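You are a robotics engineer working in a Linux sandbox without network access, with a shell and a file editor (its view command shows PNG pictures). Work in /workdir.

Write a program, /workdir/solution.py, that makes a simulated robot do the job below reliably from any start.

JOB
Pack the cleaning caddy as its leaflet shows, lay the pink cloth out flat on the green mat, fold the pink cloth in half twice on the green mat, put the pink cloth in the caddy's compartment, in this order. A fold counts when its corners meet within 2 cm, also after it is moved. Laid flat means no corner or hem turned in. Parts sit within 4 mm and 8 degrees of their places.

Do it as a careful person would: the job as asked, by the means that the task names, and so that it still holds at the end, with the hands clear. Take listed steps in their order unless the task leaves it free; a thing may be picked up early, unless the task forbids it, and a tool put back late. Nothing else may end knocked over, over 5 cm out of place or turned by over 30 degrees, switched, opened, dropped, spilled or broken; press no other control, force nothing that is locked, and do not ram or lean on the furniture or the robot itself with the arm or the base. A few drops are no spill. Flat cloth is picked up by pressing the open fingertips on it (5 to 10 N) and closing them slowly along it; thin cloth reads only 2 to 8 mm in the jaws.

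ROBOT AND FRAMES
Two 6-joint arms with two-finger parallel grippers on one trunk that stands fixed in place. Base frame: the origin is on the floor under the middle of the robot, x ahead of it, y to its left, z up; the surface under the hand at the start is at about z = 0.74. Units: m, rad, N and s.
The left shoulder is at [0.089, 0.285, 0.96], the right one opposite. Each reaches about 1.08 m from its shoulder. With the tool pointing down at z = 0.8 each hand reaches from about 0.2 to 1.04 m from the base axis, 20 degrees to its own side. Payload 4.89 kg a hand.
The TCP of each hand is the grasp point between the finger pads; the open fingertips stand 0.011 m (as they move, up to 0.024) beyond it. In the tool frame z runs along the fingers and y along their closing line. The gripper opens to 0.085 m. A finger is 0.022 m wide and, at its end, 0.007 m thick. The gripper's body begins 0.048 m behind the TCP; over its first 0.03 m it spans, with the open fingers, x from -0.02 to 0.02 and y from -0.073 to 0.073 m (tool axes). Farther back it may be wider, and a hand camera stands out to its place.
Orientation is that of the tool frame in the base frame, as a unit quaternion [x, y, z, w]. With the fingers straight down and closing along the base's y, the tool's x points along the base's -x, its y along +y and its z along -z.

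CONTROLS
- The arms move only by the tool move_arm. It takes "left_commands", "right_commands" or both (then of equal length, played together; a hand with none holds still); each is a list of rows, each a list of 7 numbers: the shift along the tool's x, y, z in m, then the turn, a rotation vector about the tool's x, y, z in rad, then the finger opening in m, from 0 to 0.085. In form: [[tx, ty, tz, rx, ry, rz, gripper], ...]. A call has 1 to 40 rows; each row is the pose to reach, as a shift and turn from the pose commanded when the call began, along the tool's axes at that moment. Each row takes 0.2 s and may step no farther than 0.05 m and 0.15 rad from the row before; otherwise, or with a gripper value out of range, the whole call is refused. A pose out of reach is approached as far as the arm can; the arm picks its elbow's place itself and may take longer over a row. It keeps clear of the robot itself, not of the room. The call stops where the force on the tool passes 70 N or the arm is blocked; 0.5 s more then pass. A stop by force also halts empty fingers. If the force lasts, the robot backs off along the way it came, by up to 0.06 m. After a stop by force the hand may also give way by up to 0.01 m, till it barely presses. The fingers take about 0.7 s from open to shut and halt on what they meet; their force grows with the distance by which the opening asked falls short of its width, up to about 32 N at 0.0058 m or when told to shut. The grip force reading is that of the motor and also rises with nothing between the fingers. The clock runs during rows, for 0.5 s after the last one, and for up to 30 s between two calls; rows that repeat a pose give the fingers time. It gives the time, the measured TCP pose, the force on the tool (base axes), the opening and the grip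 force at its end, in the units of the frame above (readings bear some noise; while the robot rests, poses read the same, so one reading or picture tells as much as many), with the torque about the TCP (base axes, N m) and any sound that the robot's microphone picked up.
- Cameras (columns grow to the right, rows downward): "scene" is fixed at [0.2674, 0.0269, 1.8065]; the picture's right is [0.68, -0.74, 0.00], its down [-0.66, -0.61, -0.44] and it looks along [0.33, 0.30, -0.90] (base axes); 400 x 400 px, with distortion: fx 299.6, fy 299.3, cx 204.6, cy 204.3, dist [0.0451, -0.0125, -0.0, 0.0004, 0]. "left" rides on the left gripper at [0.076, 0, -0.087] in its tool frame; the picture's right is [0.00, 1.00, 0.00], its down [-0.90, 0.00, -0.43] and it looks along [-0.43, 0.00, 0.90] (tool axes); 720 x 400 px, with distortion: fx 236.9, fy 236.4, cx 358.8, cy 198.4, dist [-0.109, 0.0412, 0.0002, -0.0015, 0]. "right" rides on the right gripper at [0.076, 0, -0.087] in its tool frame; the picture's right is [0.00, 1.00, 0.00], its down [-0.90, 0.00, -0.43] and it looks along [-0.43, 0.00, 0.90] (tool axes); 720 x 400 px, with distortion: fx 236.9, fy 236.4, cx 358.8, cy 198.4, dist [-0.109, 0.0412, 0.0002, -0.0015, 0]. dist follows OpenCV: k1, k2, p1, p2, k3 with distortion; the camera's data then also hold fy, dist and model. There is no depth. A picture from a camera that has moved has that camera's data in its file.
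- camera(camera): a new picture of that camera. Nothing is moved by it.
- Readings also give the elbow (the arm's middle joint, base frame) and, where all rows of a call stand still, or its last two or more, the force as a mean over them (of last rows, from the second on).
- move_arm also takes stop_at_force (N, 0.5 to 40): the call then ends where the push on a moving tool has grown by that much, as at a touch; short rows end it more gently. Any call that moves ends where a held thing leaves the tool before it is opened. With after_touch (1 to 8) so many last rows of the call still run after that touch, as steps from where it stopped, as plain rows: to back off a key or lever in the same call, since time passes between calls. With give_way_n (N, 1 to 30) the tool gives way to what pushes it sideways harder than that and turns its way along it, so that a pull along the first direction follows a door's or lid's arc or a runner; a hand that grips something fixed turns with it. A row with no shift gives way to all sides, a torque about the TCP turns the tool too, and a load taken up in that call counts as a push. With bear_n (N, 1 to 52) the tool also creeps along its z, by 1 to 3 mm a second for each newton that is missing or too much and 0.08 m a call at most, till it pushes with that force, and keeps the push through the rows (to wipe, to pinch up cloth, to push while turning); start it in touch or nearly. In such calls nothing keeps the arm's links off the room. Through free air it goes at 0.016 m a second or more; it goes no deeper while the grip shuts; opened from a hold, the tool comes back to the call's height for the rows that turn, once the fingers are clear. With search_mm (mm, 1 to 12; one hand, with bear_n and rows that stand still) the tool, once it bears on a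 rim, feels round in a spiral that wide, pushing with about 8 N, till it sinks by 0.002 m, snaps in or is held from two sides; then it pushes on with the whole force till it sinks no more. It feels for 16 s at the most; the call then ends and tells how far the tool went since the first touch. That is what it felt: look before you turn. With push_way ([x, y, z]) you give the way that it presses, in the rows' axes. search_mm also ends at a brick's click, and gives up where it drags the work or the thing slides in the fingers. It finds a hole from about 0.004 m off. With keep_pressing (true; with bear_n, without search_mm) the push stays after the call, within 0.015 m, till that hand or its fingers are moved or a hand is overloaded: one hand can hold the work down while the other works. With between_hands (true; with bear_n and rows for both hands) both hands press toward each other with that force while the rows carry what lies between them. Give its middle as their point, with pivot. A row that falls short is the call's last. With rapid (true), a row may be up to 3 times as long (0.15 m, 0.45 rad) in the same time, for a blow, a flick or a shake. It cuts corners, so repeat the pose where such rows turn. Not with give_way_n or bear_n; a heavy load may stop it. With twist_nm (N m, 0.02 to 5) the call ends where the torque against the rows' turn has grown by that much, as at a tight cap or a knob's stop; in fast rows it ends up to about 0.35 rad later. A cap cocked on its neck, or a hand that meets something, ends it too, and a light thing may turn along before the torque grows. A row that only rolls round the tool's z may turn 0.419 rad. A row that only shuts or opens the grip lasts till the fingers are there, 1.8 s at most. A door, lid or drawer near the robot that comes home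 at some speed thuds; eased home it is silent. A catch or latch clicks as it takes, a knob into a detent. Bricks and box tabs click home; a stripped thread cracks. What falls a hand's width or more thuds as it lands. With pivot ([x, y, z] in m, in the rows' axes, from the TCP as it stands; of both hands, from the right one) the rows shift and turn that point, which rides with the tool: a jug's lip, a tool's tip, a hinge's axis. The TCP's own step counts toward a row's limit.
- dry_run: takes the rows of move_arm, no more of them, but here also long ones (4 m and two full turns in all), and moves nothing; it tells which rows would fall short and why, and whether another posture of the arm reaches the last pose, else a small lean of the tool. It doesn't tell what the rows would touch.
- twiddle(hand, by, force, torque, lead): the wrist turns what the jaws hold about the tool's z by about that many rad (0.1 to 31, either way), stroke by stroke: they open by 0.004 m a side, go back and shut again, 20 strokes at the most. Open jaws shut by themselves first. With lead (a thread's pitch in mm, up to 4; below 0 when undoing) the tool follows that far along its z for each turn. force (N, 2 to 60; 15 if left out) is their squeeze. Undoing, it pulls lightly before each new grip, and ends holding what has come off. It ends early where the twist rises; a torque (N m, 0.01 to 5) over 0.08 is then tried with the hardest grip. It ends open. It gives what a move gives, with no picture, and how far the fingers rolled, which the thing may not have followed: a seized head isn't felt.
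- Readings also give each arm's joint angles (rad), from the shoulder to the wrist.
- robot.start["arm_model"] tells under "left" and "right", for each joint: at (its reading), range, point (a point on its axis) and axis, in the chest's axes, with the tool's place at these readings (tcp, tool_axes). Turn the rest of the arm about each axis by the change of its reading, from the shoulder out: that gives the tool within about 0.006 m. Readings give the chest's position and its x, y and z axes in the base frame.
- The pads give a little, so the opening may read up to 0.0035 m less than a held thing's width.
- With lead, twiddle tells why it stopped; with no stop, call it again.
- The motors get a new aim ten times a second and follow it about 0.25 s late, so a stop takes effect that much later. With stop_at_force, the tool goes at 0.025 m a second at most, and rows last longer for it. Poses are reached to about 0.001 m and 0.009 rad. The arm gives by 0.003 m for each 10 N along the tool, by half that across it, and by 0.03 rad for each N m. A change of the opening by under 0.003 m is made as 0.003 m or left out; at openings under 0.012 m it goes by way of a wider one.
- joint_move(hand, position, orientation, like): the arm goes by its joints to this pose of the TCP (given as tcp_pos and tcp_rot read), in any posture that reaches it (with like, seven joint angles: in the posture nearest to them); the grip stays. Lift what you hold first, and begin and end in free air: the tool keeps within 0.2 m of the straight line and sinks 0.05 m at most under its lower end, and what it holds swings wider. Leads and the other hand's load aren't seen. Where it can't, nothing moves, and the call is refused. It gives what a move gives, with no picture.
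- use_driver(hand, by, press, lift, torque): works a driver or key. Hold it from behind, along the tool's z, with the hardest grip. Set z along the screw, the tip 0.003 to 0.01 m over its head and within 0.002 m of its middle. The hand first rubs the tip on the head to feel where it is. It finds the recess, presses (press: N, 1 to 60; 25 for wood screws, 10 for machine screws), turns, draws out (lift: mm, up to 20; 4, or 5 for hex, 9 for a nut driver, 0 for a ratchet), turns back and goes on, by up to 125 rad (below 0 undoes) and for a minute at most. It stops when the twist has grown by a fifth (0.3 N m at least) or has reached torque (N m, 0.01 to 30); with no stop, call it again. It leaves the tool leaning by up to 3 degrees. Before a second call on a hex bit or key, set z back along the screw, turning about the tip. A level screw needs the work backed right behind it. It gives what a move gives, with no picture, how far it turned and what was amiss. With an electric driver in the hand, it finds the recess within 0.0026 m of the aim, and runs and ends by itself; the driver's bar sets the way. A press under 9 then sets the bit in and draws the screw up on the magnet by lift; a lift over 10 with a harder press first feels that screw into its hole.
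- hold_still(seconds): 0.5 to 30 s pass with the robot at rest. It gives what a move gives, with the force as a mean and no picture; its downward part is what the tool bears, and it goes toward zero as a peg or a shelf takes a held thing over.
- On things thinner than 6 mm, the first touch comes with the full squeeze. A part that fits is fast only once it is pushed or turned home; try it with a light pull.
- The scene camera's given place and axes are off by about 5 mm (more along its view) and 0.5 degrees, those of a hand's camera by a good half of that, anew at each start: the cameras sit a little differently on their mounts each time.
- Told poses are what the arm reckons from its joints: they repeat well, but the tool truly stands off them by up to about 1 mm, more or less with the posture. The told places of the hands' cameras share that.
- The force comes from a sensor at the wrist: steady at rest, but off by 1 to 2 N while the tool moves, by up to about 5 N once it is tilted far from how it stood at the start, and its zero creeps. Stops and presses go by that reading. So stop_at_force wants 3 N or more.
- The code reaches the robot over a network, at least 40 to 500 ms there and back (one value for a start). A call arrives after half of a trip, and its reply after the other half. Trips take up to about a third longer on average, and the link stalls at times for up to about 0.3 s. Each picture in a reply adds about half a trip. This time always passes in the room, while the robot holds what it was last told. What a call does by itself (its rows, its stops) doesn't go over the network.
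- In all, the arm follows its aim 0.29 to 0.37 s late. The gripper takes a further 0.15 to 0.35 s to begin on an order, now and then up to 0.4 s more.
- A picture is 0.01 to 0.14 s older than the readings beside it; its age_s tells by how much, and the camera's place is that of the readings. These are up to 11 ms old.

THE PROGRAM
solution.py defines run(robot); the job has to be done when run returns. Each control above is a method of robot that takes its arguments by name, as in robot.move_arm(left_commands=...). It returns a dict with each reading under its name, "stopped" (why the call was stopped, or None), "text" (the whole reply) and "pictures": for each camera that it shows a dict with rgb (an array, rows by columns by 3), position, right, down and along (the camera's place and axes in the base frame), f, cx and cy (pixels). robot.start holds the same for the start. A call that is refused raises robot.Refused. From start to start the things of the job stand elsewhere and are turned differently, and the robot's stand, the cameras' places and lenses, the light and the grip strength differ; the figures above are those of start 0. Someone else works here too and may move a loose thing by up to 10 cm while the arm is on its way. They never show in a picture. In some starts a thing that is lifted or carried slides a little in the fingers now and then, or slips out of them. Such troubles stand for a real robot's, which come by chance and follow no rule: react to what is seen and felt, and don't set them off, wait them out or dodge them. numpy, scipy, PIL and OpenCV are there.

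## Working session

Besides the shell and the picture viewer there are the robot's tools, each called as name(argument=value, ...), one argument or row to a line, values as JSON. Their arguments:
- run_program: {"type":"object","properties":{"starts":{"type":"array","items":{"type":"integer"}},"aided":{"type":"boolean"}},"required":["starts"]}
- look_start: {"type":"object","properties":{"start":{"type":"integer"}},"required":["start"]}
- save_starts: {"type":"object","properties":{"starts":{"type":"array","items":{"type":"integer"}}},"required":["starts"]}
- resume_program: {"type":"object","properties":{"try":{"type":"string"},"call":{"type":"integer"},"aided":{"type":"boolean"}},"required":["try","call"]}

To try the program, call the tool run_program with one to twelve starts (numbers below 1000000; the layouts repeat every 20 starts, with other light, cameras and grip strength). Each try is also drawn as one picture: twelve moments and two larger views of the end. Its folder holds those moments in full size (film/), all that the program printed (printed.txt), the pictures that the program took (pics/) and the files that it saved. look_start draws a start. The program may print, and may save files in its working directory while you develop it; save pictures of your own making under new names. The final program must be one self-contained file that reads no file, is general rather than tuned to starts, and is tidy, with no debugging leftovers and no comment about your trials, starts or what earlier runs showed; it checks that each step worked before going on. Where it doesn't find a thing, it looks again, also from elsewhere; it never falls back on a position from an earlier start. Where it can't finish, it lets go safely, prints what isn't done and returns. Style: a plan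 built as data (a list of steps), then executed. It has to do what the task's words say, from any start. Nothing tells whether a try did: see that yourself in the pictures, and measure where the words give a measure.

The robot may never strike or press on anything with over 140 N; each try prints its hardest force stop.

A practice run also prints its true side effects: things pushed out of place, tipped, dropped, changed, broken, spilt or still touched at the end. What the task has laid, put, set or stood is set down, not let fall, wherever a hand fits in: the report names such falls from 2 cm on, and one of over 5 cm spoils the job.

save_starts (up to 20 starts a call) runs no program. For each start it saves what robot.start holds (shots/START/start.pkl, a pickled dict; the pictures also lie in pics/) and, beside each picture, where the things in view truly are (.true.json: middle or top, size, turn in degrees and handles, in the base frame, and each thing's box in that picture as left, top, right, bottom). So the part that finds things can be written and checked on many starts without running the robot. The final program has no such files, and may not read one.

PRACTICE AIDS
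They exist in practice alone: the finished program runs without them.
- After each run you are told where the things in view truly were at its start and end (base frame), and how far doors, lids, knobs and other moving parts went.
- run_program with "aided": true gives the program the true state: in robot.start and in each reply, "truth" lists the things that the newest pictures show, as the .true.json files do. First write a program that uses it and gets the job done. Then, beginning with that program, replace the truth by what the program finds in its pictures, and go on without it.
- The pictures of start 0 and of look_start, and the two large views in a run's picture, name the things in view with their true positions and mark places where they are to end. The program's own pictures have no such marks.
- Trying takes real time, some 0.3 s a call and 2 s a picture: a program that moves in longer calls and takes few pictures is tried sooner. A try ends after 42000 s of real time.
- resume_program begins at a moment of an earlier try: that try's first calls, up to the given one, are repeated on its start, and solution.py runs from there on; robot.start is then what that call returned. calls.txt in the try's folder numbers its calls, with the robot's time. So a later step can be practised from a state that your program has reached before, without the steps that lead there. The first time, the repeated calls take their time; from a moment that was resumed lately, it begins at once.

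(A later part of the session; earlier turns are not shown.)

```bash
cd /workdir; cat dev/a_core.py dev/z_debug.py dev/mk.sh dev/strip.py dev/head.txt
```

```text
import itertools
from collections import namedtuple

import cv2
import numpy as np
from scipy import ndimage
from scipy.optimize import least_squares
from scipy.spatial.transform import Rotation as Rot

MAT_Z = 0.74
OPEN = 0.085
HANDS = ('left', 'right')
SIDE = {'left': 1.0, 'right': -1.0}
OTHER = {'left': 'right', 'right': 'left'}
UP = np.array([0.0, 0.0, 1.0])
CAMERA = np.array([0.076, 0.0, -0.087])
WRIST_BALL = -3  # the ball at the wrist's bend, where a motor stands out toward the other arm


class Trouble(Exception):
    """A step did not work out."""


class NoWay(Trouble):
    """A hand cannot get to where it should."""


class Rumpled(Trouble):
    """The cloth is not in the shape that the steps so far should have given it."""


# ---------------------------------------------------------------- geometry

def unit(v):
    v = np.asarray(v, float)
    return v / max(np.linalg.norm(v), 1e-9)


def heading(angle):
    return np.array([np.cos(angle), np.sin(angle)])


def angle_of(v):
    return float(np.arctan2(v[1], v[0]))


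def wrap(angle):
    return (angle + np.pi) % (2 * np.pi) - np.pi


def cross2(a, b):
    return a[..., 0] * b[..., 1] - a[..., 1] * b[..., 0]


def at(xy, z):
    return np.array([xy[0], xy[1], z])


def down(yaw=0.0, pitch=0.0):
    """Fingers down, the camera on the side opposite to `yaw`; `pitch` swings the fingers toward `yaw`."""
    return Rot.from_euler('z', yaw) * Rot.from_euler('y', -pitch) * Rot.from_quat([0, 1, 0, 0])


def yaw_of(turn):
    across = turn.apply([0, 1, 0])
    return float(np.arctan2(-across[0], across[1]))


def split_turn(start, end):
    """A turn as a swing about the vertical, which never passes the wrist's end stop, and a tipping of the tool."""
    yaws = yaw_of(start), yaw_of(end)
    tilts = [Rot.from_euler('z', -yaw) * turn for yaw, turn in zip(yaws, (start, end))]
    return yaws[0], tilts[0], yaws[1] - yaws[0], (tilts[0].inv() * tilts[1]).as_rotvec()


def tip_reach(opening):
    """How far the fingertips stand beyond the TCP."""
    return float(np.interp(opening, [0.0, 0.02, 0.04, 0.06, OPEN], [0.0243, 0.024, 0.0225, 0.019, 0.011]))


# ---------------------------------------------------------------- pictures

class Picture:
    """A camera picture with its projection."""

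    def __init__(self, data):
        self.rgb = np.asarray(data['rgb'])
        self.position = np.array(data['position'], float)
        self.axes = Rot.from_matrix(np.array([data['right'], data['down'], data['along']], float).T).as_matrix()
        self.focal = np.array([data['f'], data.get('fy', data['f'])], float)
        self.centre = np.array([data['cx'], data['cy']], float)
        self.dist = np.array(data.get('dist', np.zeros(5)), float)

    def project(self, points):
        """Pixels of base-frame points; points outside the lens's field land far off the picture."""
        q = (np.asarray(points, float) - self.position) @ self.axes
        depth = np.maximum(q[..., 2], 1e-6)
        x, y = np.clip(q[..., 0] / depth, -4, 4), np.clip(q[..., 1] / depth, -4, 4)
        k1, k2, p1, p2, k3 = self.dist
        r2 = x * x + y * y
        gain = np.maximum(1 + r2 * (k1 + r2 * (k2 + r2 * k3)), 0.5)
        return np.stack([x * gain + 2 * p1 * x * y + p2 * (r2 + 2 * x * x),
                         y * gain + p1 * (r2 + 2 * y * y) + 2 * p2 * x * y], -1) * self.focal + self.centre

    def rays(self, pixels):
        lens = np.array([[self.focal[0], 0, self.centre[0]], [0, self.focal[1], self.centre[1]], [0, 0, 1]])
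        flat = cv2.undistortPointsIter(np.asarray(pixels, float).reshape(-1, 1, 2), lens, self.dist, None, None,
                                       (cv2.TERM_CRITERIA_COUNT, 30, 0)).reshape(-1, 2)
        return np.c_[flat, np.ones(len(flat))] @ self.axes.T

    def on_level(self, pixels, z):
        """Where the pixels' rays meet the level plane at height z."""
        rays = self.rays(pixels)
        return (self.position + rays * (z - self.position[2]) / np.minimum(rays[:, 2:], -1e-3))[:, :2]

    def sample(self, layer, points, outside=0.0):
        """Values of a picture layer at base-frame points."""
        pixels = self.project(points).astype(np.float32)
        shape = pixels.shape[:-1]
        pixels = pixels.reshape(shape[0], -1, 2)
        values = cv2.remap(layer, pixels[..., 0], pixels[..., 1], cv2.INTER_LINEAR, borderValue=(outside,) * 3)
        return values.reshape(shape + layer.shape[2:])


class Grid:
    """A level raster of the bench: rows run along x, columns along y."""

    def __init__(self, middle, half, cell):
        self.cell = cell
        self.low = np.asarray(middle, float)[:2] - half
        counts = np.ceil(2 * np.broadcast_to(half, 2) / cell).astype(int) + 1
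        self.xy = self.low + cell * np.stack(np.meshgrid(*map(np.arange, counts), indexing='ij'), -1)

    def points(self, z):
        return np.dstack([self.xy, np.full(self.xy.shape[:2], z)])

    def outline(self, mask):
        """The outline of the mask's largest patch, counter-clockwise, in metres."""
        contours, _ = cv2.findContours(mask.astype(np.uint8), cv2.RETR_EXTERNAL, cv2.CHAIN_APPROX_NONE)
        line = self.low + self.cell * max(contours, key=cv2.contourArea)[:, 0, ::-1]
        return line if cross2(line, np.roll(line, -1, 0)).sum() > 0 else line[::-1]


# ---------------------------------------------------------------- arms

class Arm:
    """Kinematics of one arm, for many poses at once."""

    def __init__(self, model, chest, chest_axes):
        to_base = np.array(chest_axes, float).T
        self.moving = [i for i, axis in enumerate(model['axis']) if np.any(axis)]
        self.zero = np.array(model['at'])[self.moving]
        self.limits = np.array(model['range'])[self.moving]
        self.points = np.array(model['point'])[self.moving] @ to_base.T + chest
        self.axes = np.array([unit(model['axis'][i]) for i in self.moving]) @ to_base.T
        self.tcp = to_base @ model['tcp'] + chest
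        self.tool = Rot.from_matrix(to_base @ np.array(model['tool_axes']).T).as_matrix()

    def forward(self, angles):
        """Joint points, joint axes, TCP and tool axes for each row of joint angles."""
        turn, shift = np.tile(np.eye(3), (len(angles), 1, 1)), np.zeros((len(angles), 3))
        points, axes = [], []
        for point, axis, change in zip(self.points, self.axes, (angles - self.zero).T):
            points.append(turn @ point + shift)
            axes.append(turn @ axis)
            turn = turn @ Rot.from_rotvec(change[:, None] * axis).as_matrix()
            shift = points[-1] - turn @ point
        return np.stack(points, 1), np.stack(axes, 1), turn @ self.tcp + shift, turn @ self.tool

    def solve(self, positions, turns):
        """Joint angles for TCP poses in the working posture, and whether each is reached with room to spare."""
        positions = np.atleast_2d(positions)
        turns = np.broadcast_to(turns.as_matrix(), (len(positions), 3, 3))
        angles = np.tile(self.zero, (len(positions), 1))
        for _ in range(30):
            points, axes, tcp, tool = self.forward(angles)
            miss = np.c_[positions - tcp, 0.3 * Rot.from_matrix(turns @ tool.transpose(0, 2, 1)).as_rotvec()]
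            lever = np.dstack([np.cross(axes, tcp[:, None] - points), 0.3 * axes])
            step = np.linalg.solve(lever @ lever.transpose(0, 2, 1) + 1e-4 * np.eye(6), lever @ miss[..., None])[..., 0]
            angles = angles + step / np.maximum(1, np.abs(step).max(1, keepdims=True) / 0.35)
        angles[:, 5] = wrap(angles[:, 5])
        spare = np.array([0.1, 0.1, 0.25, 0.1, 0.1, 0.12])
        inside = ((angles > self.limits[:, 0] + spare) & (angles < self.limits[:, 1] - spare)).all(1)
        return angles, inside & (np.linalg.norm(miss, axis=1) < 5e-4) & (np.sin(angles[:, 4]) > 0.3)

    def link_balls(self, angles):
        """Balls (centres, radii) that cover the elbow, the forearm and the wrist."""
        points = self.forward(angles)[0]
        spans = [(2, 3, (0, 0.25, 0.5, 0.75), 0.055), (3, 4, (-0.16, 0.2, 0.6, 1.0), 0.046), (4, 5, (0.5, 1.0), 0.046)]
        centres = [points[:, a] + t * (points[:, b] - points[:, a]) for a, b, shares, _ in spans for t in shares]
        return np.stack(centres, 1), np.array([radius for _, _, shares, radius in spans for _ in shares])


def hand_balls(opening):
    """Balls (tool-frame centres, radii) that cover the gripper and its camera."""
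    half, tip = opening / 2, tip_reach(opening)
    balls = [(0, 0, z, 0.04) for z in (-0.11, -0.14, -0.17, -0.2, -0.24)]
    balls += [(0, 0, -0.07, 0.026), (0.081, 0, -0.097, 0.019), (0.055, 0, -0.11, 0.01)]
    balls += [(-0.043, 0, z, 0.019) for z in (-0.092, -0.112)]
    for s in (-1, 1):
        elbow = np.array([half + 0.019, tip - 0.051])
        shoulder = np.array([np.interp(opening, [0, 0.04, OPEN], [0.055, 0.063, 0.061]), tip - 0.097])
        balls += [(x, s * (half + 0.0055), tip - z, 0.007) for x in (-0.006, 0.006) for z in (0.007, 0.018, 0.03)]
        balls += [(x, s * y, z, 0.011) for x in (-0.006, 0.006) for y, z in np.linspace(elbow, shoulder, 4)]
        balls += [(0, s * 0.022, -0.075, 0.023), (0, s * (half / 2 + 0.012), tip - 0.06, 0.018)]
    balls = np.array(balls)
    return balls[:, :3], balls[:, 3]


class Rig:
    """The robot, moved by base-frame poses."""

    def __init__(self, robot):
        self.robot = robot
        self.reading = robot.start
        self.grip = {hand: OPEN for hand in HANDS}
        chest = np.array(self.reading['chest position'], float)
        self.arms = {hand: Arm(self.reading['arm_model'][hand], chest, self.reading['chest axes']) for hand in HANDS}

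    def position(self, hand):
        return np.array(self.reading[hand + '_tcp_pos'], float)

    def turn(self, hand):
        return Rot.from_quat(self.reading[hand + '_tcp_rot'])

    def width(self, hand):
        return self.reading[hand + '_grip_width']

    def force(self, hand):
        return np.array(self.reading[hand + '_contact_force'], float)

    def send(self, rows, **options):
        """Plays tool-frame rows ({hand: rows}) and tells why they stopped, if they did."""
        commands = {hand + '_commands': np.asarray(rows[hand], float).tolist() for hand in rows}
        self.reading = self.robot.move_arm(**commands, **options)
        for hand in rows:
            self.grip[hand] = float(rows[hand][-1][6])
        return self.reading['stopped']

    def trace(self, ways, step=0.045, spin=0.14):
        """Cuts way points ({hand: [(position, turn, opening), ...]}) into short steps, in time with each other.

        A turn or opening of None stays as it is. Each list begins with the hand's present pose.
        """
        poses = {hand: [(self.position(hand), self.turn(hand), self.grip[hand])] for hand in ways}
        for stage in zip(*ways.values()):
            legs, count = {}, 1
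            for hand, (position, turn, opening) in zip(ways, stage):
                p, r, g = poses[hand][-1]
                yaw, tilt, swing, tip = split_turn(r, r if turn is None else turn)
                legs[hand] = (p, np.asarray(position, float) - p, yaw, tilt, swing, tip, g if opening is None else opening)
                count = max(count, np.linalg.norm(legs[hand][1]) / step, (abs(swing) + np.linalg.norm(tip)) / spin)
            for hand, (p, shift, yaw, tilt, swing, tip, opening) in legs.items():
                poses[hand] += [(p + t * shift, Rot.from_euler('z', yaw + t * swing) * tilt * Rot.from_rotvec(t * tip), opening)
                                for t in np.linspace(0, 1, int(np.ceil(count)) + 1)[1:]]
        return poses

    def meets_itself(self, hand, way):
        """Whether the robot reckons that the arm would meet its body along this way; only a leaning tool is at risk."""
        (origin, start, _), *poses = self.trace({hand: way})[hand]
        if all(turn.apply(UP)[2] < -0.9 for _, turn, _ in poses):
            return False
        rows = [[*start.inv().apply(p - origin), *(start.inv() * r).as_rotvec(), g] for p, r, g in poses[::-1 - len(poses) // 40][::-1]]
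        return "robot's body" in self.robot.dry_run(**{hand + '_commands': np.array(rows).tolist()})['text']

    def follow(self, ways, step=0.045, spin=0.14, rest=0, **options):
        """Leads the hands together through their way points. Returns the reason of a stop, or None."""
        poses = {hand: way + way[-1:] * rest for hand, way in self.trace(ways, step, spin).items()}
        first, total = 1, len(next(iter(poses.values())))
        while first < total:
            rows = {}
            for hand, way in poses.items():
                origin, back = way[first - 1][0], way[first - 1][1].inv()
                rows[hand] = np.array([[*back.apply(p - origin), *(back * r).as_rotvec(), g] for p, r, g in way[first:first + 40]])
            turned = np.max([np.linalg.norm(block[:, 3:6], axis=1) for block in rows.values()], axis=0)
            count = int(np.argmax(turned > 2.6)) or len(turned)
            stopped = self.send({hand: block[:count] for hand, block in rows.items()}, **options)
            first += count
            if not stopped and max(np.linalg.norm(way[first - 1][0] - self.position(hand)) for hand, way in poses.items()) > 0.025:
                stopped = 'a hand has fallen short of its place'
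            if stopped:
                return stopped
        return None

    def go(self, hand, position, turn=None, opening=None, **options):
        return self.follow({hand: [(position, turn, opening)]}, **options)

    def fingers(self, hands, openings, **options):
        """Works the fingers through these openings, one a row, while the tools stand."""
        return self.send({hand: [[0, 0, 0, 0, 0, 0, opening] for opening in openings] for hand in hands}, **options)


def remount(picture, turn, shift):
    """Corrects a picture's pose by a small turn and shift in the camera's own axes."""
    picture.position = picture.position + picture.axes @ shift
    picture.axes = picture.axes @ turn.as_matrix()


# ---------------------------------------------------------------- debugging aids
import time, pickle
MODEL = {'left': {'at': [-0.21502, -0.09809, 0.0, 1.86785, 1.77238, 1.56957, -0.21433], 'range': [[-2.96706, 2.96706], [-1.65806, 1.95477], [0.0, 0.0], [0.03491, 2.86234], [-1.15192, 4.76475], [-2.96706, 2.96706], [-3.05433, 3.05433]], 'point': [[0.06, 0.42, 0.0], [0.0894, 0.2852, 0.0], [0.0894, 0.2852, 0.0], [0.0208, 0.4043, 0.423], [0.3962, 0.4863, 0.3455], [0.4233, 0.3622, 0.3455], [0.5213, 0.3835, 0.2458]], 'axis': [[0.0, 0.0, -1.0], [-0.2133, 0.977, 0.0], [0.0, 0.0, 0.0], [-0.2133, 0.977, 0.0], [0.2133, -0.977, 0.0], [0.977, 0.2133, 0.0029], [-0.003, 0.0006, 1.0]], 'slides': [False, False, False, False, False, False, False], 'tcp': [0.5218, 0.3834, 0.1038], 'tool_axes': [[-1.0, -0.0007, -0.003], [-0.0007, 1.0, -0.0006], [0.003, -0.0006, -1.0]]}, 'right': {'at': [0.47578, 0.366, 0.0, 1.45491, 1.82143, 1.57097, 0.47543], 'range': [[-2.96706, 2.96706], [-1.65806, 1.95477], [0.0, 0.0], [0.03491, 2.86234], [-1.15192, 4.76475], [-2.96706, 2.96706], [-3.05433, 3.05433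]], 'point': [[0.06, -0.42, 0.0], [-0.0032, -0.2973, 0.0], [-0.0032, -0.2973, 0.0], [0.192, -0.3441, 0.3968], [0.5296, -0.1702, 0.2998], [0.4715, -0.0573, 0.2998], [0.5604, -0.0115, 0.1998]], 'axis': [[0.0, 0.0, 1.0], [-0.458, 0.8889, 0.0], [0.0, 0.0, 0.0], [-0.458, 0.8889, 0.0], [0.458, -0.8889, 0.0], [-0.8889, -0.458, -0.0005], [0.0005, 0.0, -1.0]], 'slides': [False, False, False, False, False, False, False], 'tcp': [0.5605, -0.0115, 0.0578], 'tool_axes': [[-1.0, -0.0003, -0.0005], [-0.0003, 1.0, 0.0], [0.0005, 0.0, -1.0]]}}
_LOG = open('log.txt', 'w', buffering=1)
def log(*a): print(*a, file=_LOG)
class Spy:
    def __init__(s, robot):
        s._r = robot; s.start = robot.start; s.Refused = robot.Refused; s.truth = {t['name']: t for t in robot.start.get('truth') or []}; s.n = 0; s.clock = 0
        s.resumed = 'arm_model' not in s.start
        if 'left_tcp_pos' not in s.start: s.start = s.hold_still(seconds=0.5)
        s.start = dict(s.start); s.start.setdefault('arm_model', MODEL)
    def __getattr__(s, name):
        f = getattr(s._r, name)
        def call(**kw):
            t = time.time(); r = f(**kw); s.n += 1
            for x in r.get('truth') or []: s.truth[x['name']] = x
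            if 'clock' in r:
                if not r['stopped'] and any(w in r['text'] for w in ('short', 'near', 'reach')): log('   TEXT', ' / '.join(l for l in r['text'].split('\n') if any(w in l for w in ('short', 'near', 'reach')))[:300])
                s.clock = r['clock']
                hs = [h for h in HANDS if h + '_commands' in kw or kw.get('hand') == h] or HANDS
                log('#%d t=%.1f' % (s.n, r['clock']), *['%s%s F%s%s w%.4f' % (h[0], r[h + '_tcp_pos'], r[h + '_contact_force'], ' M%s' % r[h + '_moment'] if 'bear_n' in kw else '', r[h + '_grip_width']) for h in hs],
                      *['%s=%s' % (k, v) for k, v in kw.items() if 'commands' not in k and k != 'push_way'], ('STOP ' + r['stopped'][:150]) if r['stopped'] else '', *[l for l in r['text'].split('\n') if 'sound' in l or 'heard' in l or 'felt' in l], '(%.0fs)' % (time.time() - t))
            elif name == 'camera':
                c = [x for x in r.get('truth') or [] if x['name'] == 'pink cloth']
                log('#%d pic %s' % (s.n, kw['camera']), *(['cloth', c[0]['own_corners'], 'open', c[0]['lies_open'], 'top', c[0]['top_z']] if c and SHOW_CLOTH[0] else []))
            return r
        return call
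SHOW_CLOTH = [True]
SHOT = [0]; RECORDS = []; VARIANT = 0; TRIAL = dict(along=0.018, inward=0.028, span=0.04, depth=0.02, opening=0.05, press=0, gather=0.04, tilt=0.0038, pin=0.031, force=12, inset=0.015, lean=0.25, flip=np.pi / 2, cut=0.006); RNG = np.random.default_rng()
def truth_corners(bench):
    c = bench.rig.robot.truth.get('pink cloth')
    return (np.array(c['own_corners']), c['lies_open']) if c else (np.zeros((4, 3)), 0)
def show(bench, text):
    c, o = truth_corners(bench); d = lambda i, j: int(round(1000 * float(np.linalg.norm(c[i] - c[j]))))
    log('   TRUE', text, c.round(3).tolist(), '01', d(0, 1), '23', d(2, 3), '03', d(0, 3), '12', d(1, 2), '02', d(0, 2), '13', d(1, 3), 'open', o)
def draw(bench, marks=(), text=''):
    view = bench.view; mid = view.on_level(view.centre, MAT_Z)[0] if view.position[2] < 1.08 else bench.zone.middle
    g = Grid(mid, 0.26, 0.001)
    im = (np.clip(view.sample(view.colour, g.points(MAT_Z + 0.002)) * 1.25, 0, 1) * 255).astype(np.uint8)[:, :, ::-1].copy()
    px = lambda p: tuple(int(round(v)) for v in ((np.asarray(p)[:2] - g.low) / g.cell)[::-1])
    for i, p in enumerate(truth_corners(bench)[0]):
        cv2.circle(im, px(view.on_level(view.project(p), MAT_Z)[0]), 6, [(255, 0, 0), (0, 255, 255), (255, 255, 0), (0, 0, 0)][i], 2)
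    for p in marks: cv2.drawMarker(im, px(p), (255, 255, 255), cv2.MARKER_TILTED_CROSS, 16, 2)
    im = im[::-1, ::-1].copy()
    cv2.putText(im, '%d o%.2f %s' % (bench.rig.robot.n, truth_corners(bench)[1], text), (4, 26), 0, 0.9, (0, 255, 255), 2)
    cv2.imwrite('snap_%02d.jpg' % SHOT[0], im)
def record(bench, outline):
    SHOT[0] += 1; draw(bench); v = bench.view; rig = bench.rig
    RECORDS.append(dict(n=rig.robot.n, pic=dict(rgb=v.rgb, position=v.position, right=v.axes[:, 0], down=v.axes[:, 1], along=v.axes[:, 2], f=v.focal[0], fy=v.focal[1], cx=v.centre[0], cy=v.centre[1], dist=v.dist),
                        tcp=rig.position('left'), quat=rig.turn('left').as_quat(), width=rig.width('left'), truth=rig.robot.truth.get('pink cloth'), zone=vars(bench.zone)))
    pickle.dump(RECORDS, open('cloth.pkl', 'wb')); show(bench, 'seen %d' % SHOT[0])
def note_choice(bench, tips, beliefs, taken, score):
    draw(bench, [tips[i].xy for i in taken], 's%.2f' % score)
    RECORDS[-1].update(taken=taken, beliefs=beliefs, tips=[tuple(t) for t in tips]); c = truth_corners(bench)[0]
    log('   CHOICE', taken, round(score, 2), *['%s%d/%.2f/%dmm' % ('*' * (i in taken), np.degrees(t.angle), beliefs[i], 1000 * np.linalg.norm(c[:, :2] - t.xy, axis=1).min()) for i, t in enumerate(tips) if t.angle < 2.5 or i in taken])
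def new_trial():
    TRIAL.update(depth=float(RNG.choice([0.022, 0.028])), opening=float(RNG.choice([0.028, 0.034, 0.04])), press=int(RNG.integers(2))); log('   TRIAL', TRIAL)
def note_pinch(bench, spots, attempt):
    c = truth_corners(bench)[0]
    for h, spot in spots.items():
        d = np.linalg.norm(c - tip_of(bench.rig, h), axis=1)
        log('   PINCH', h, 'try', attempt, 'open %.3f w %.4f' % (spot.opening, bench.rig.width(h)), 'corner', d.argmin(), '%dmm' % (1000 * d.min()))
def note_hang(bench, spots):
    c = truth_corners(bench)[0]
    log('   HANG', *['%s %s' % (h[0], (1000 * np.linalg.norm(c - tip_of(bench.rig, h), axis=1)).astype(int).tolist()) for h in spots], 'drop', (1000 * (tip_of(bench.rig, list(spots)[0])[2] - c[:, 2])).astype(int).tolist())
def pic_of(v):
    return dict(rgb=v.rgb, position=v.position, right=v.axes[:, 0], down=v.axes[:, 1], along=v.axes[:, 2], f=v.focal[0], fy=v.focal[1], cx=v.centre[0], cy=v.centre[1], dist=v.dist)
def second_view(bench):
    rig = bench.rig; rig.go('left', rig.position('left') + [0, 0.17, -0.06]); v = bench.look()
    RECORDS[-1]['second'] = dict(pic=pic_of(v), tcp=rig.position('left'), quat=rig.turn('left').as_quat(), width=rig.width('left'))
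DROP = [None]
def note_fallen(bench, item, shape):
    t = bench.rig.robot.truth.get(item.name)
    log('   FALLEN', item.name, None if shape is None else (shape.middle.round(4).tolist(), shape.axis.round(2).tolist()), 'true', {k: t[k] for k in t if k not in ('name', 'box')} if t else None)
def note_lifted(bench, item, held, grasp):
    if DROP[0] == item.name:
        DROP[0] = None; rig = bench.rig; log('   TEST DROP', item.name)
        end = held.tcp_for(bench.caddy.place(item.well), MAT_Z + 0.14, grasp.end_turn); share = RNG.uniform(0.4, 1)
        travel(rig, bench.room, 'left', at(rig.position('left') + share * (end - rig.position('left')) + [0, -0.01, 0], end[2]), grasp.end_turn, load=held.balls)
        rig.fingers(['left'], [grasp.opening]); rig.go('left', rig.position('left') + 0.02 * UP, rest=4); rig.fingers(['left'], [0])
def setup19(robot):
    rig = Rig(robot); SHOW_CLOTH[0] = False
    bench = Bench(rig); bench.corner = np.array([0.406, 0.577]); bench.room = Room(0.598, 0.775); bench.room.things['caddy'] = Caddy((0.66, 0.385), 0)
    for item in ITEMS: bench.room.things[item.name] = bench.seat_of(item)
    bench.zone = Zone(0.406, 0.775, -0.25, 0.17)
    return bench
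def setup_at(robot, ox, oy, right=-0.208):
    rig = Rig(robot); SHOW_CLOTH[0] = False
    bench = Bench(rig); bench.corner = np.array([0.456 + ox, 0.627 + oy]); bench.room = Room(0.648 + oy, 0.84 + ox); bench.room.things['caddy'] = Caddy((0.71 + ox, 0.435 + oy), 0)
    for item in ITEMS: bench.room.things[item.name] = bench.seat_of(item); bench.packed.add(item.name)
    bench.zone = Zone(0.456 + ox, 0.84 + ox, right + oy, 0.27 + oy)
    return bench
FILM = []
def film(bench, text, hands=HANDS):
    for h in hands:
        im = np.asarray(bench.rig.robot.camera(camera=h)['pictures'][h]['rgb'])[100:400, 160:560, ::-1].copy()
        cv2.putText(im, '%s %s w%.1f' % (h[0], text, 1000 * bench.rig.width(h)), (3, 14), 0, 0.5, (0, 255, 255), 1); FILM.append(im)
    pickle.dump(FILM, open('film.pkl', 'wb'))
LIMIT = 1100
class TimeUp(Exception): pass
_see_cloth, _run = globals().get('see_cloth'), globals().get('run')
def see_cloth(bench, *a, **k):
    if getattr(bench.rig.robot, 'clock', 0) > LIMIT and not bench.folds: raise TimeUp
    return _see_cloth(bench, *a, **k)
def run(robot):
    SHOW_CLOTH[0] = False
    try: _run(Spy(robot))
    except TimeUp: print('TIME UP')
#!/bin/bash
cd /workdir/dev; cat a_core.py b_room.py c_sight.py d_items.py f_bench.py g_pack.py "$@" > ../solution.py; python3 -m pyflakes ../solution.py 2>/dev/null || python3 -m py_compile ../solution.py
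"""Builds the clean solution from the sources: drops the statements that only log."""
import ast, re, sys
PARTS = 'a_core b_room c_sight d_items f_bench g_pack h_outline i_cloth j_fold k_plan'.split()
DEBUG = {'log', 'show', 'film', 'record', 'note_pinch', 'note_hang', 'note_choice', 'note_fallen', 'note_lifted'}
text = open('/workdir/dev/head.txt').read() + ''.join(open('/workdir/dev/%s.py' % p).read() for p in PARTS)
lines, drop = text.split('\n'), set()
for node in ast.walk(ast.parse(text)):
    if isinstance(node, ast.Expr) and isinstance(node.value, ast.Call) and getattr(node.value.func, 'id', None) in DEBUG:
        assert not lines[node.lineno - 1][:node.col_offset].strip() and not lines[node.end_lineno - 1][node.end_col_offset:].strip(), lines[node.lineno - 1]
        drop.update(range(node.lineno - 1, node.end_lineno))
text = '\n'.join(line for i, line in enumerate(lines) if i not in drop)
text = re.sub(r'except Trouble as trouble:\n(?!.*trouble)', 'except Trouble:\n', text)
text = re.sub(r'\n{4,}', '\n\n\n', text).rstrip('\n') + '\n'
ast.parse(text)
open(sys.argv[1], 'w').write(text)
"""Packs the cleaning caddy, lays the pink cloth flat, folds it in half twice and puts it in the caddy's compartment.

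The job is the list PLAN at the end of the file. Everything is found with the left hand's camera.
"""
```

```bash
cd /workdir; cat dev/h_outline.py
```

```text
# ---------------------------------------------------------------- seeing the cloth

CLOTH = 0.294
DIAGONAL = 0.41
CLOTH_PAINT = (332, 20, 0.25)
Tip = namedtuple('Tip', 'xy out angle')


def cloth_mask(view, points):
    red, green = view.colour[..., 0], view.colour[..., 1]
    near = cv2.dilate((view.paint(*CLOTH_PAINT) * view.clear > 0.5).astype(np.uint8), np.ones((5, 5)))
    return ndimage.binary_opening(view.sample((red - green) / (red + green) * near, points) > 0.12, iterations=2)


class Outline:
    """The cloth's outline at some height, as points 2 mm apart, counter-clockwise."""

    def __init__(self, view, grid, mask, z):
        line = ndimage.gaussian_filter1d(grid.outline(mask), 1.5, axis=0, mode='wrap')
        line = np.r_[line, line[:1]]
        run = np.r_[0, np.cumsum(np.linalg.norm(np.diff(line, axis=0), axis=1))]
        self.line = np.stack([np.interp(np.arange(0, run[-1], 0.002), run, column) for column in line.T], 1)
        moments = cv2.moments((1000 * self.line).astype(np.float32))
        self.area = moments['m00'] / 1e6
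        self.middle = np.array([moments['m10'], moments['m01']]) / moments['m00'] / 1000
        beyond = self.line + 0.008 * np.array([unit(p - self.middle) for p in self.line])
        self.whole = view.sample(view.clear, np.c_[beyond, np.full(len(beyond), z)][None]).min() > 0.5

    def tips(self):
        """The outline's convex bends, and points along its plain stretches: where each points, and what angle it encloses."""
        def step(count):
            return np.roll(self.line, -count, 0)

        def enclosed(ahead, behind):
            return np.arctan2(cross2(ahead, behind), (ahead * behind).sum(1)) % (2 * np.pi)

        bend = enclosed(step(10) - self.line, step(-10) - self.line)
        ahead, behind = step(19) - step(3), step(-19) - step(-3)
        angle = enclosed(ahead, behind)
        peaks = (bend == ndimage.minimum_filter1d(bend, 17, mode='wrap')) & (bend < np.radians(152)) & (angle < np.radians(155))
        plain = ~ndimage.maximum_filter1d(peaks, 29, mode='wrap') & (np.arange(len(peaks)) % 12 == 0) & (angle < np.radians(195))
        return [Tip(self.line[i], heading(angle_of(ahead[i]) + angle[i] / 2 + np.pi), angle[i]) for i in np.flatnonzero(peaks | plain)]

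    def frame(self):
        """The corners of the four-sided figure that fits the outline, and how far the two stray from each other."""
        corners = cv2.boxPoints(cv2.minAreaRect((1000 * self.line).astype(np.float32))).astype(float) / 1000
        if cross2(corners[1] - corners[0], corners[2] - corners[1]) < 0:
            corners = corners[::-1]
        for _ in range(2):
            borders = np.linspace(corners, np.roll(corners, -1, 0), 60)
            side = np.linalg.norm(self.line[:, None, None] - borders, axis=-1).min(1).argmin(1)
            if np.bincount(side, minlength=4).min() < 8:
                return corners, np.inf
            lines = [cv2.fitLine((1000 * self.line[side == k][3:-3]).astype(np.float32), cv2.DIST_HUBER, 0, 0.01, 0.01).reshape(2, 2)
                     for k in range(4)]
            corners = np.array([p + d * cross2(q - p, e) / (cross2(d, e) + 1e-9)
                                for (d, p), (e, q) in zip(lines[-1:] + lines, lines)], float) / 1000
        borders = np.linspace(corners, np.roll(corners, -1, 0), 100).reshape(-1, 2)
        gaps = np.linalg.norm(self.line[:, None] - borders, axis=-1)
        return corners, max(gaps.min(0).max(), gaps.min(1).max())

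    def corners(self):
        """The outermost points toward the frame's corners."""
        frame, _ = self.frame()
        return self.line[np.argmax(self.line @ (frame - np.roll(frame, 2, 0)).T, axis=0)]

    def nearest(self, xy):
        return self.line[np.argmin(np.linalg.norm(self.line - xy, axis=1))]


def spot_cloth(view, z=MAT_Z + 0.003):
    grid = Grid(view.on_level(view.centre, z)[0], 0.42, 0.001)
    mask = cloth_mask(view, grid.points(z))
    if mask.sum() * grid.cell ** 2 < 0.005:
        return None
    return Outline(view, grid, mask, z)


def free_width(view, front, left):
    """Where the free stretch of mat that begins at `left` ends on the right."""
    grid = Grid((front + 0.19, left - 0.38), np.array([0.17, 0.18]), 0.002)
    points = grid.points(MAT_Z)
    free = (view.sample(view.paint(146, 28, 0.13), points) > 0.5) | ndimage.binary_dilation(cloth_mask(view, points), iterations=8)
    taken = ndimage.binary_opening(~free & (view.sample(view.clear, points) > 0.9), iterations=2).any(0)
    return np.max(grid.xy[0, taken, 1], initial=grid.low[1])
```

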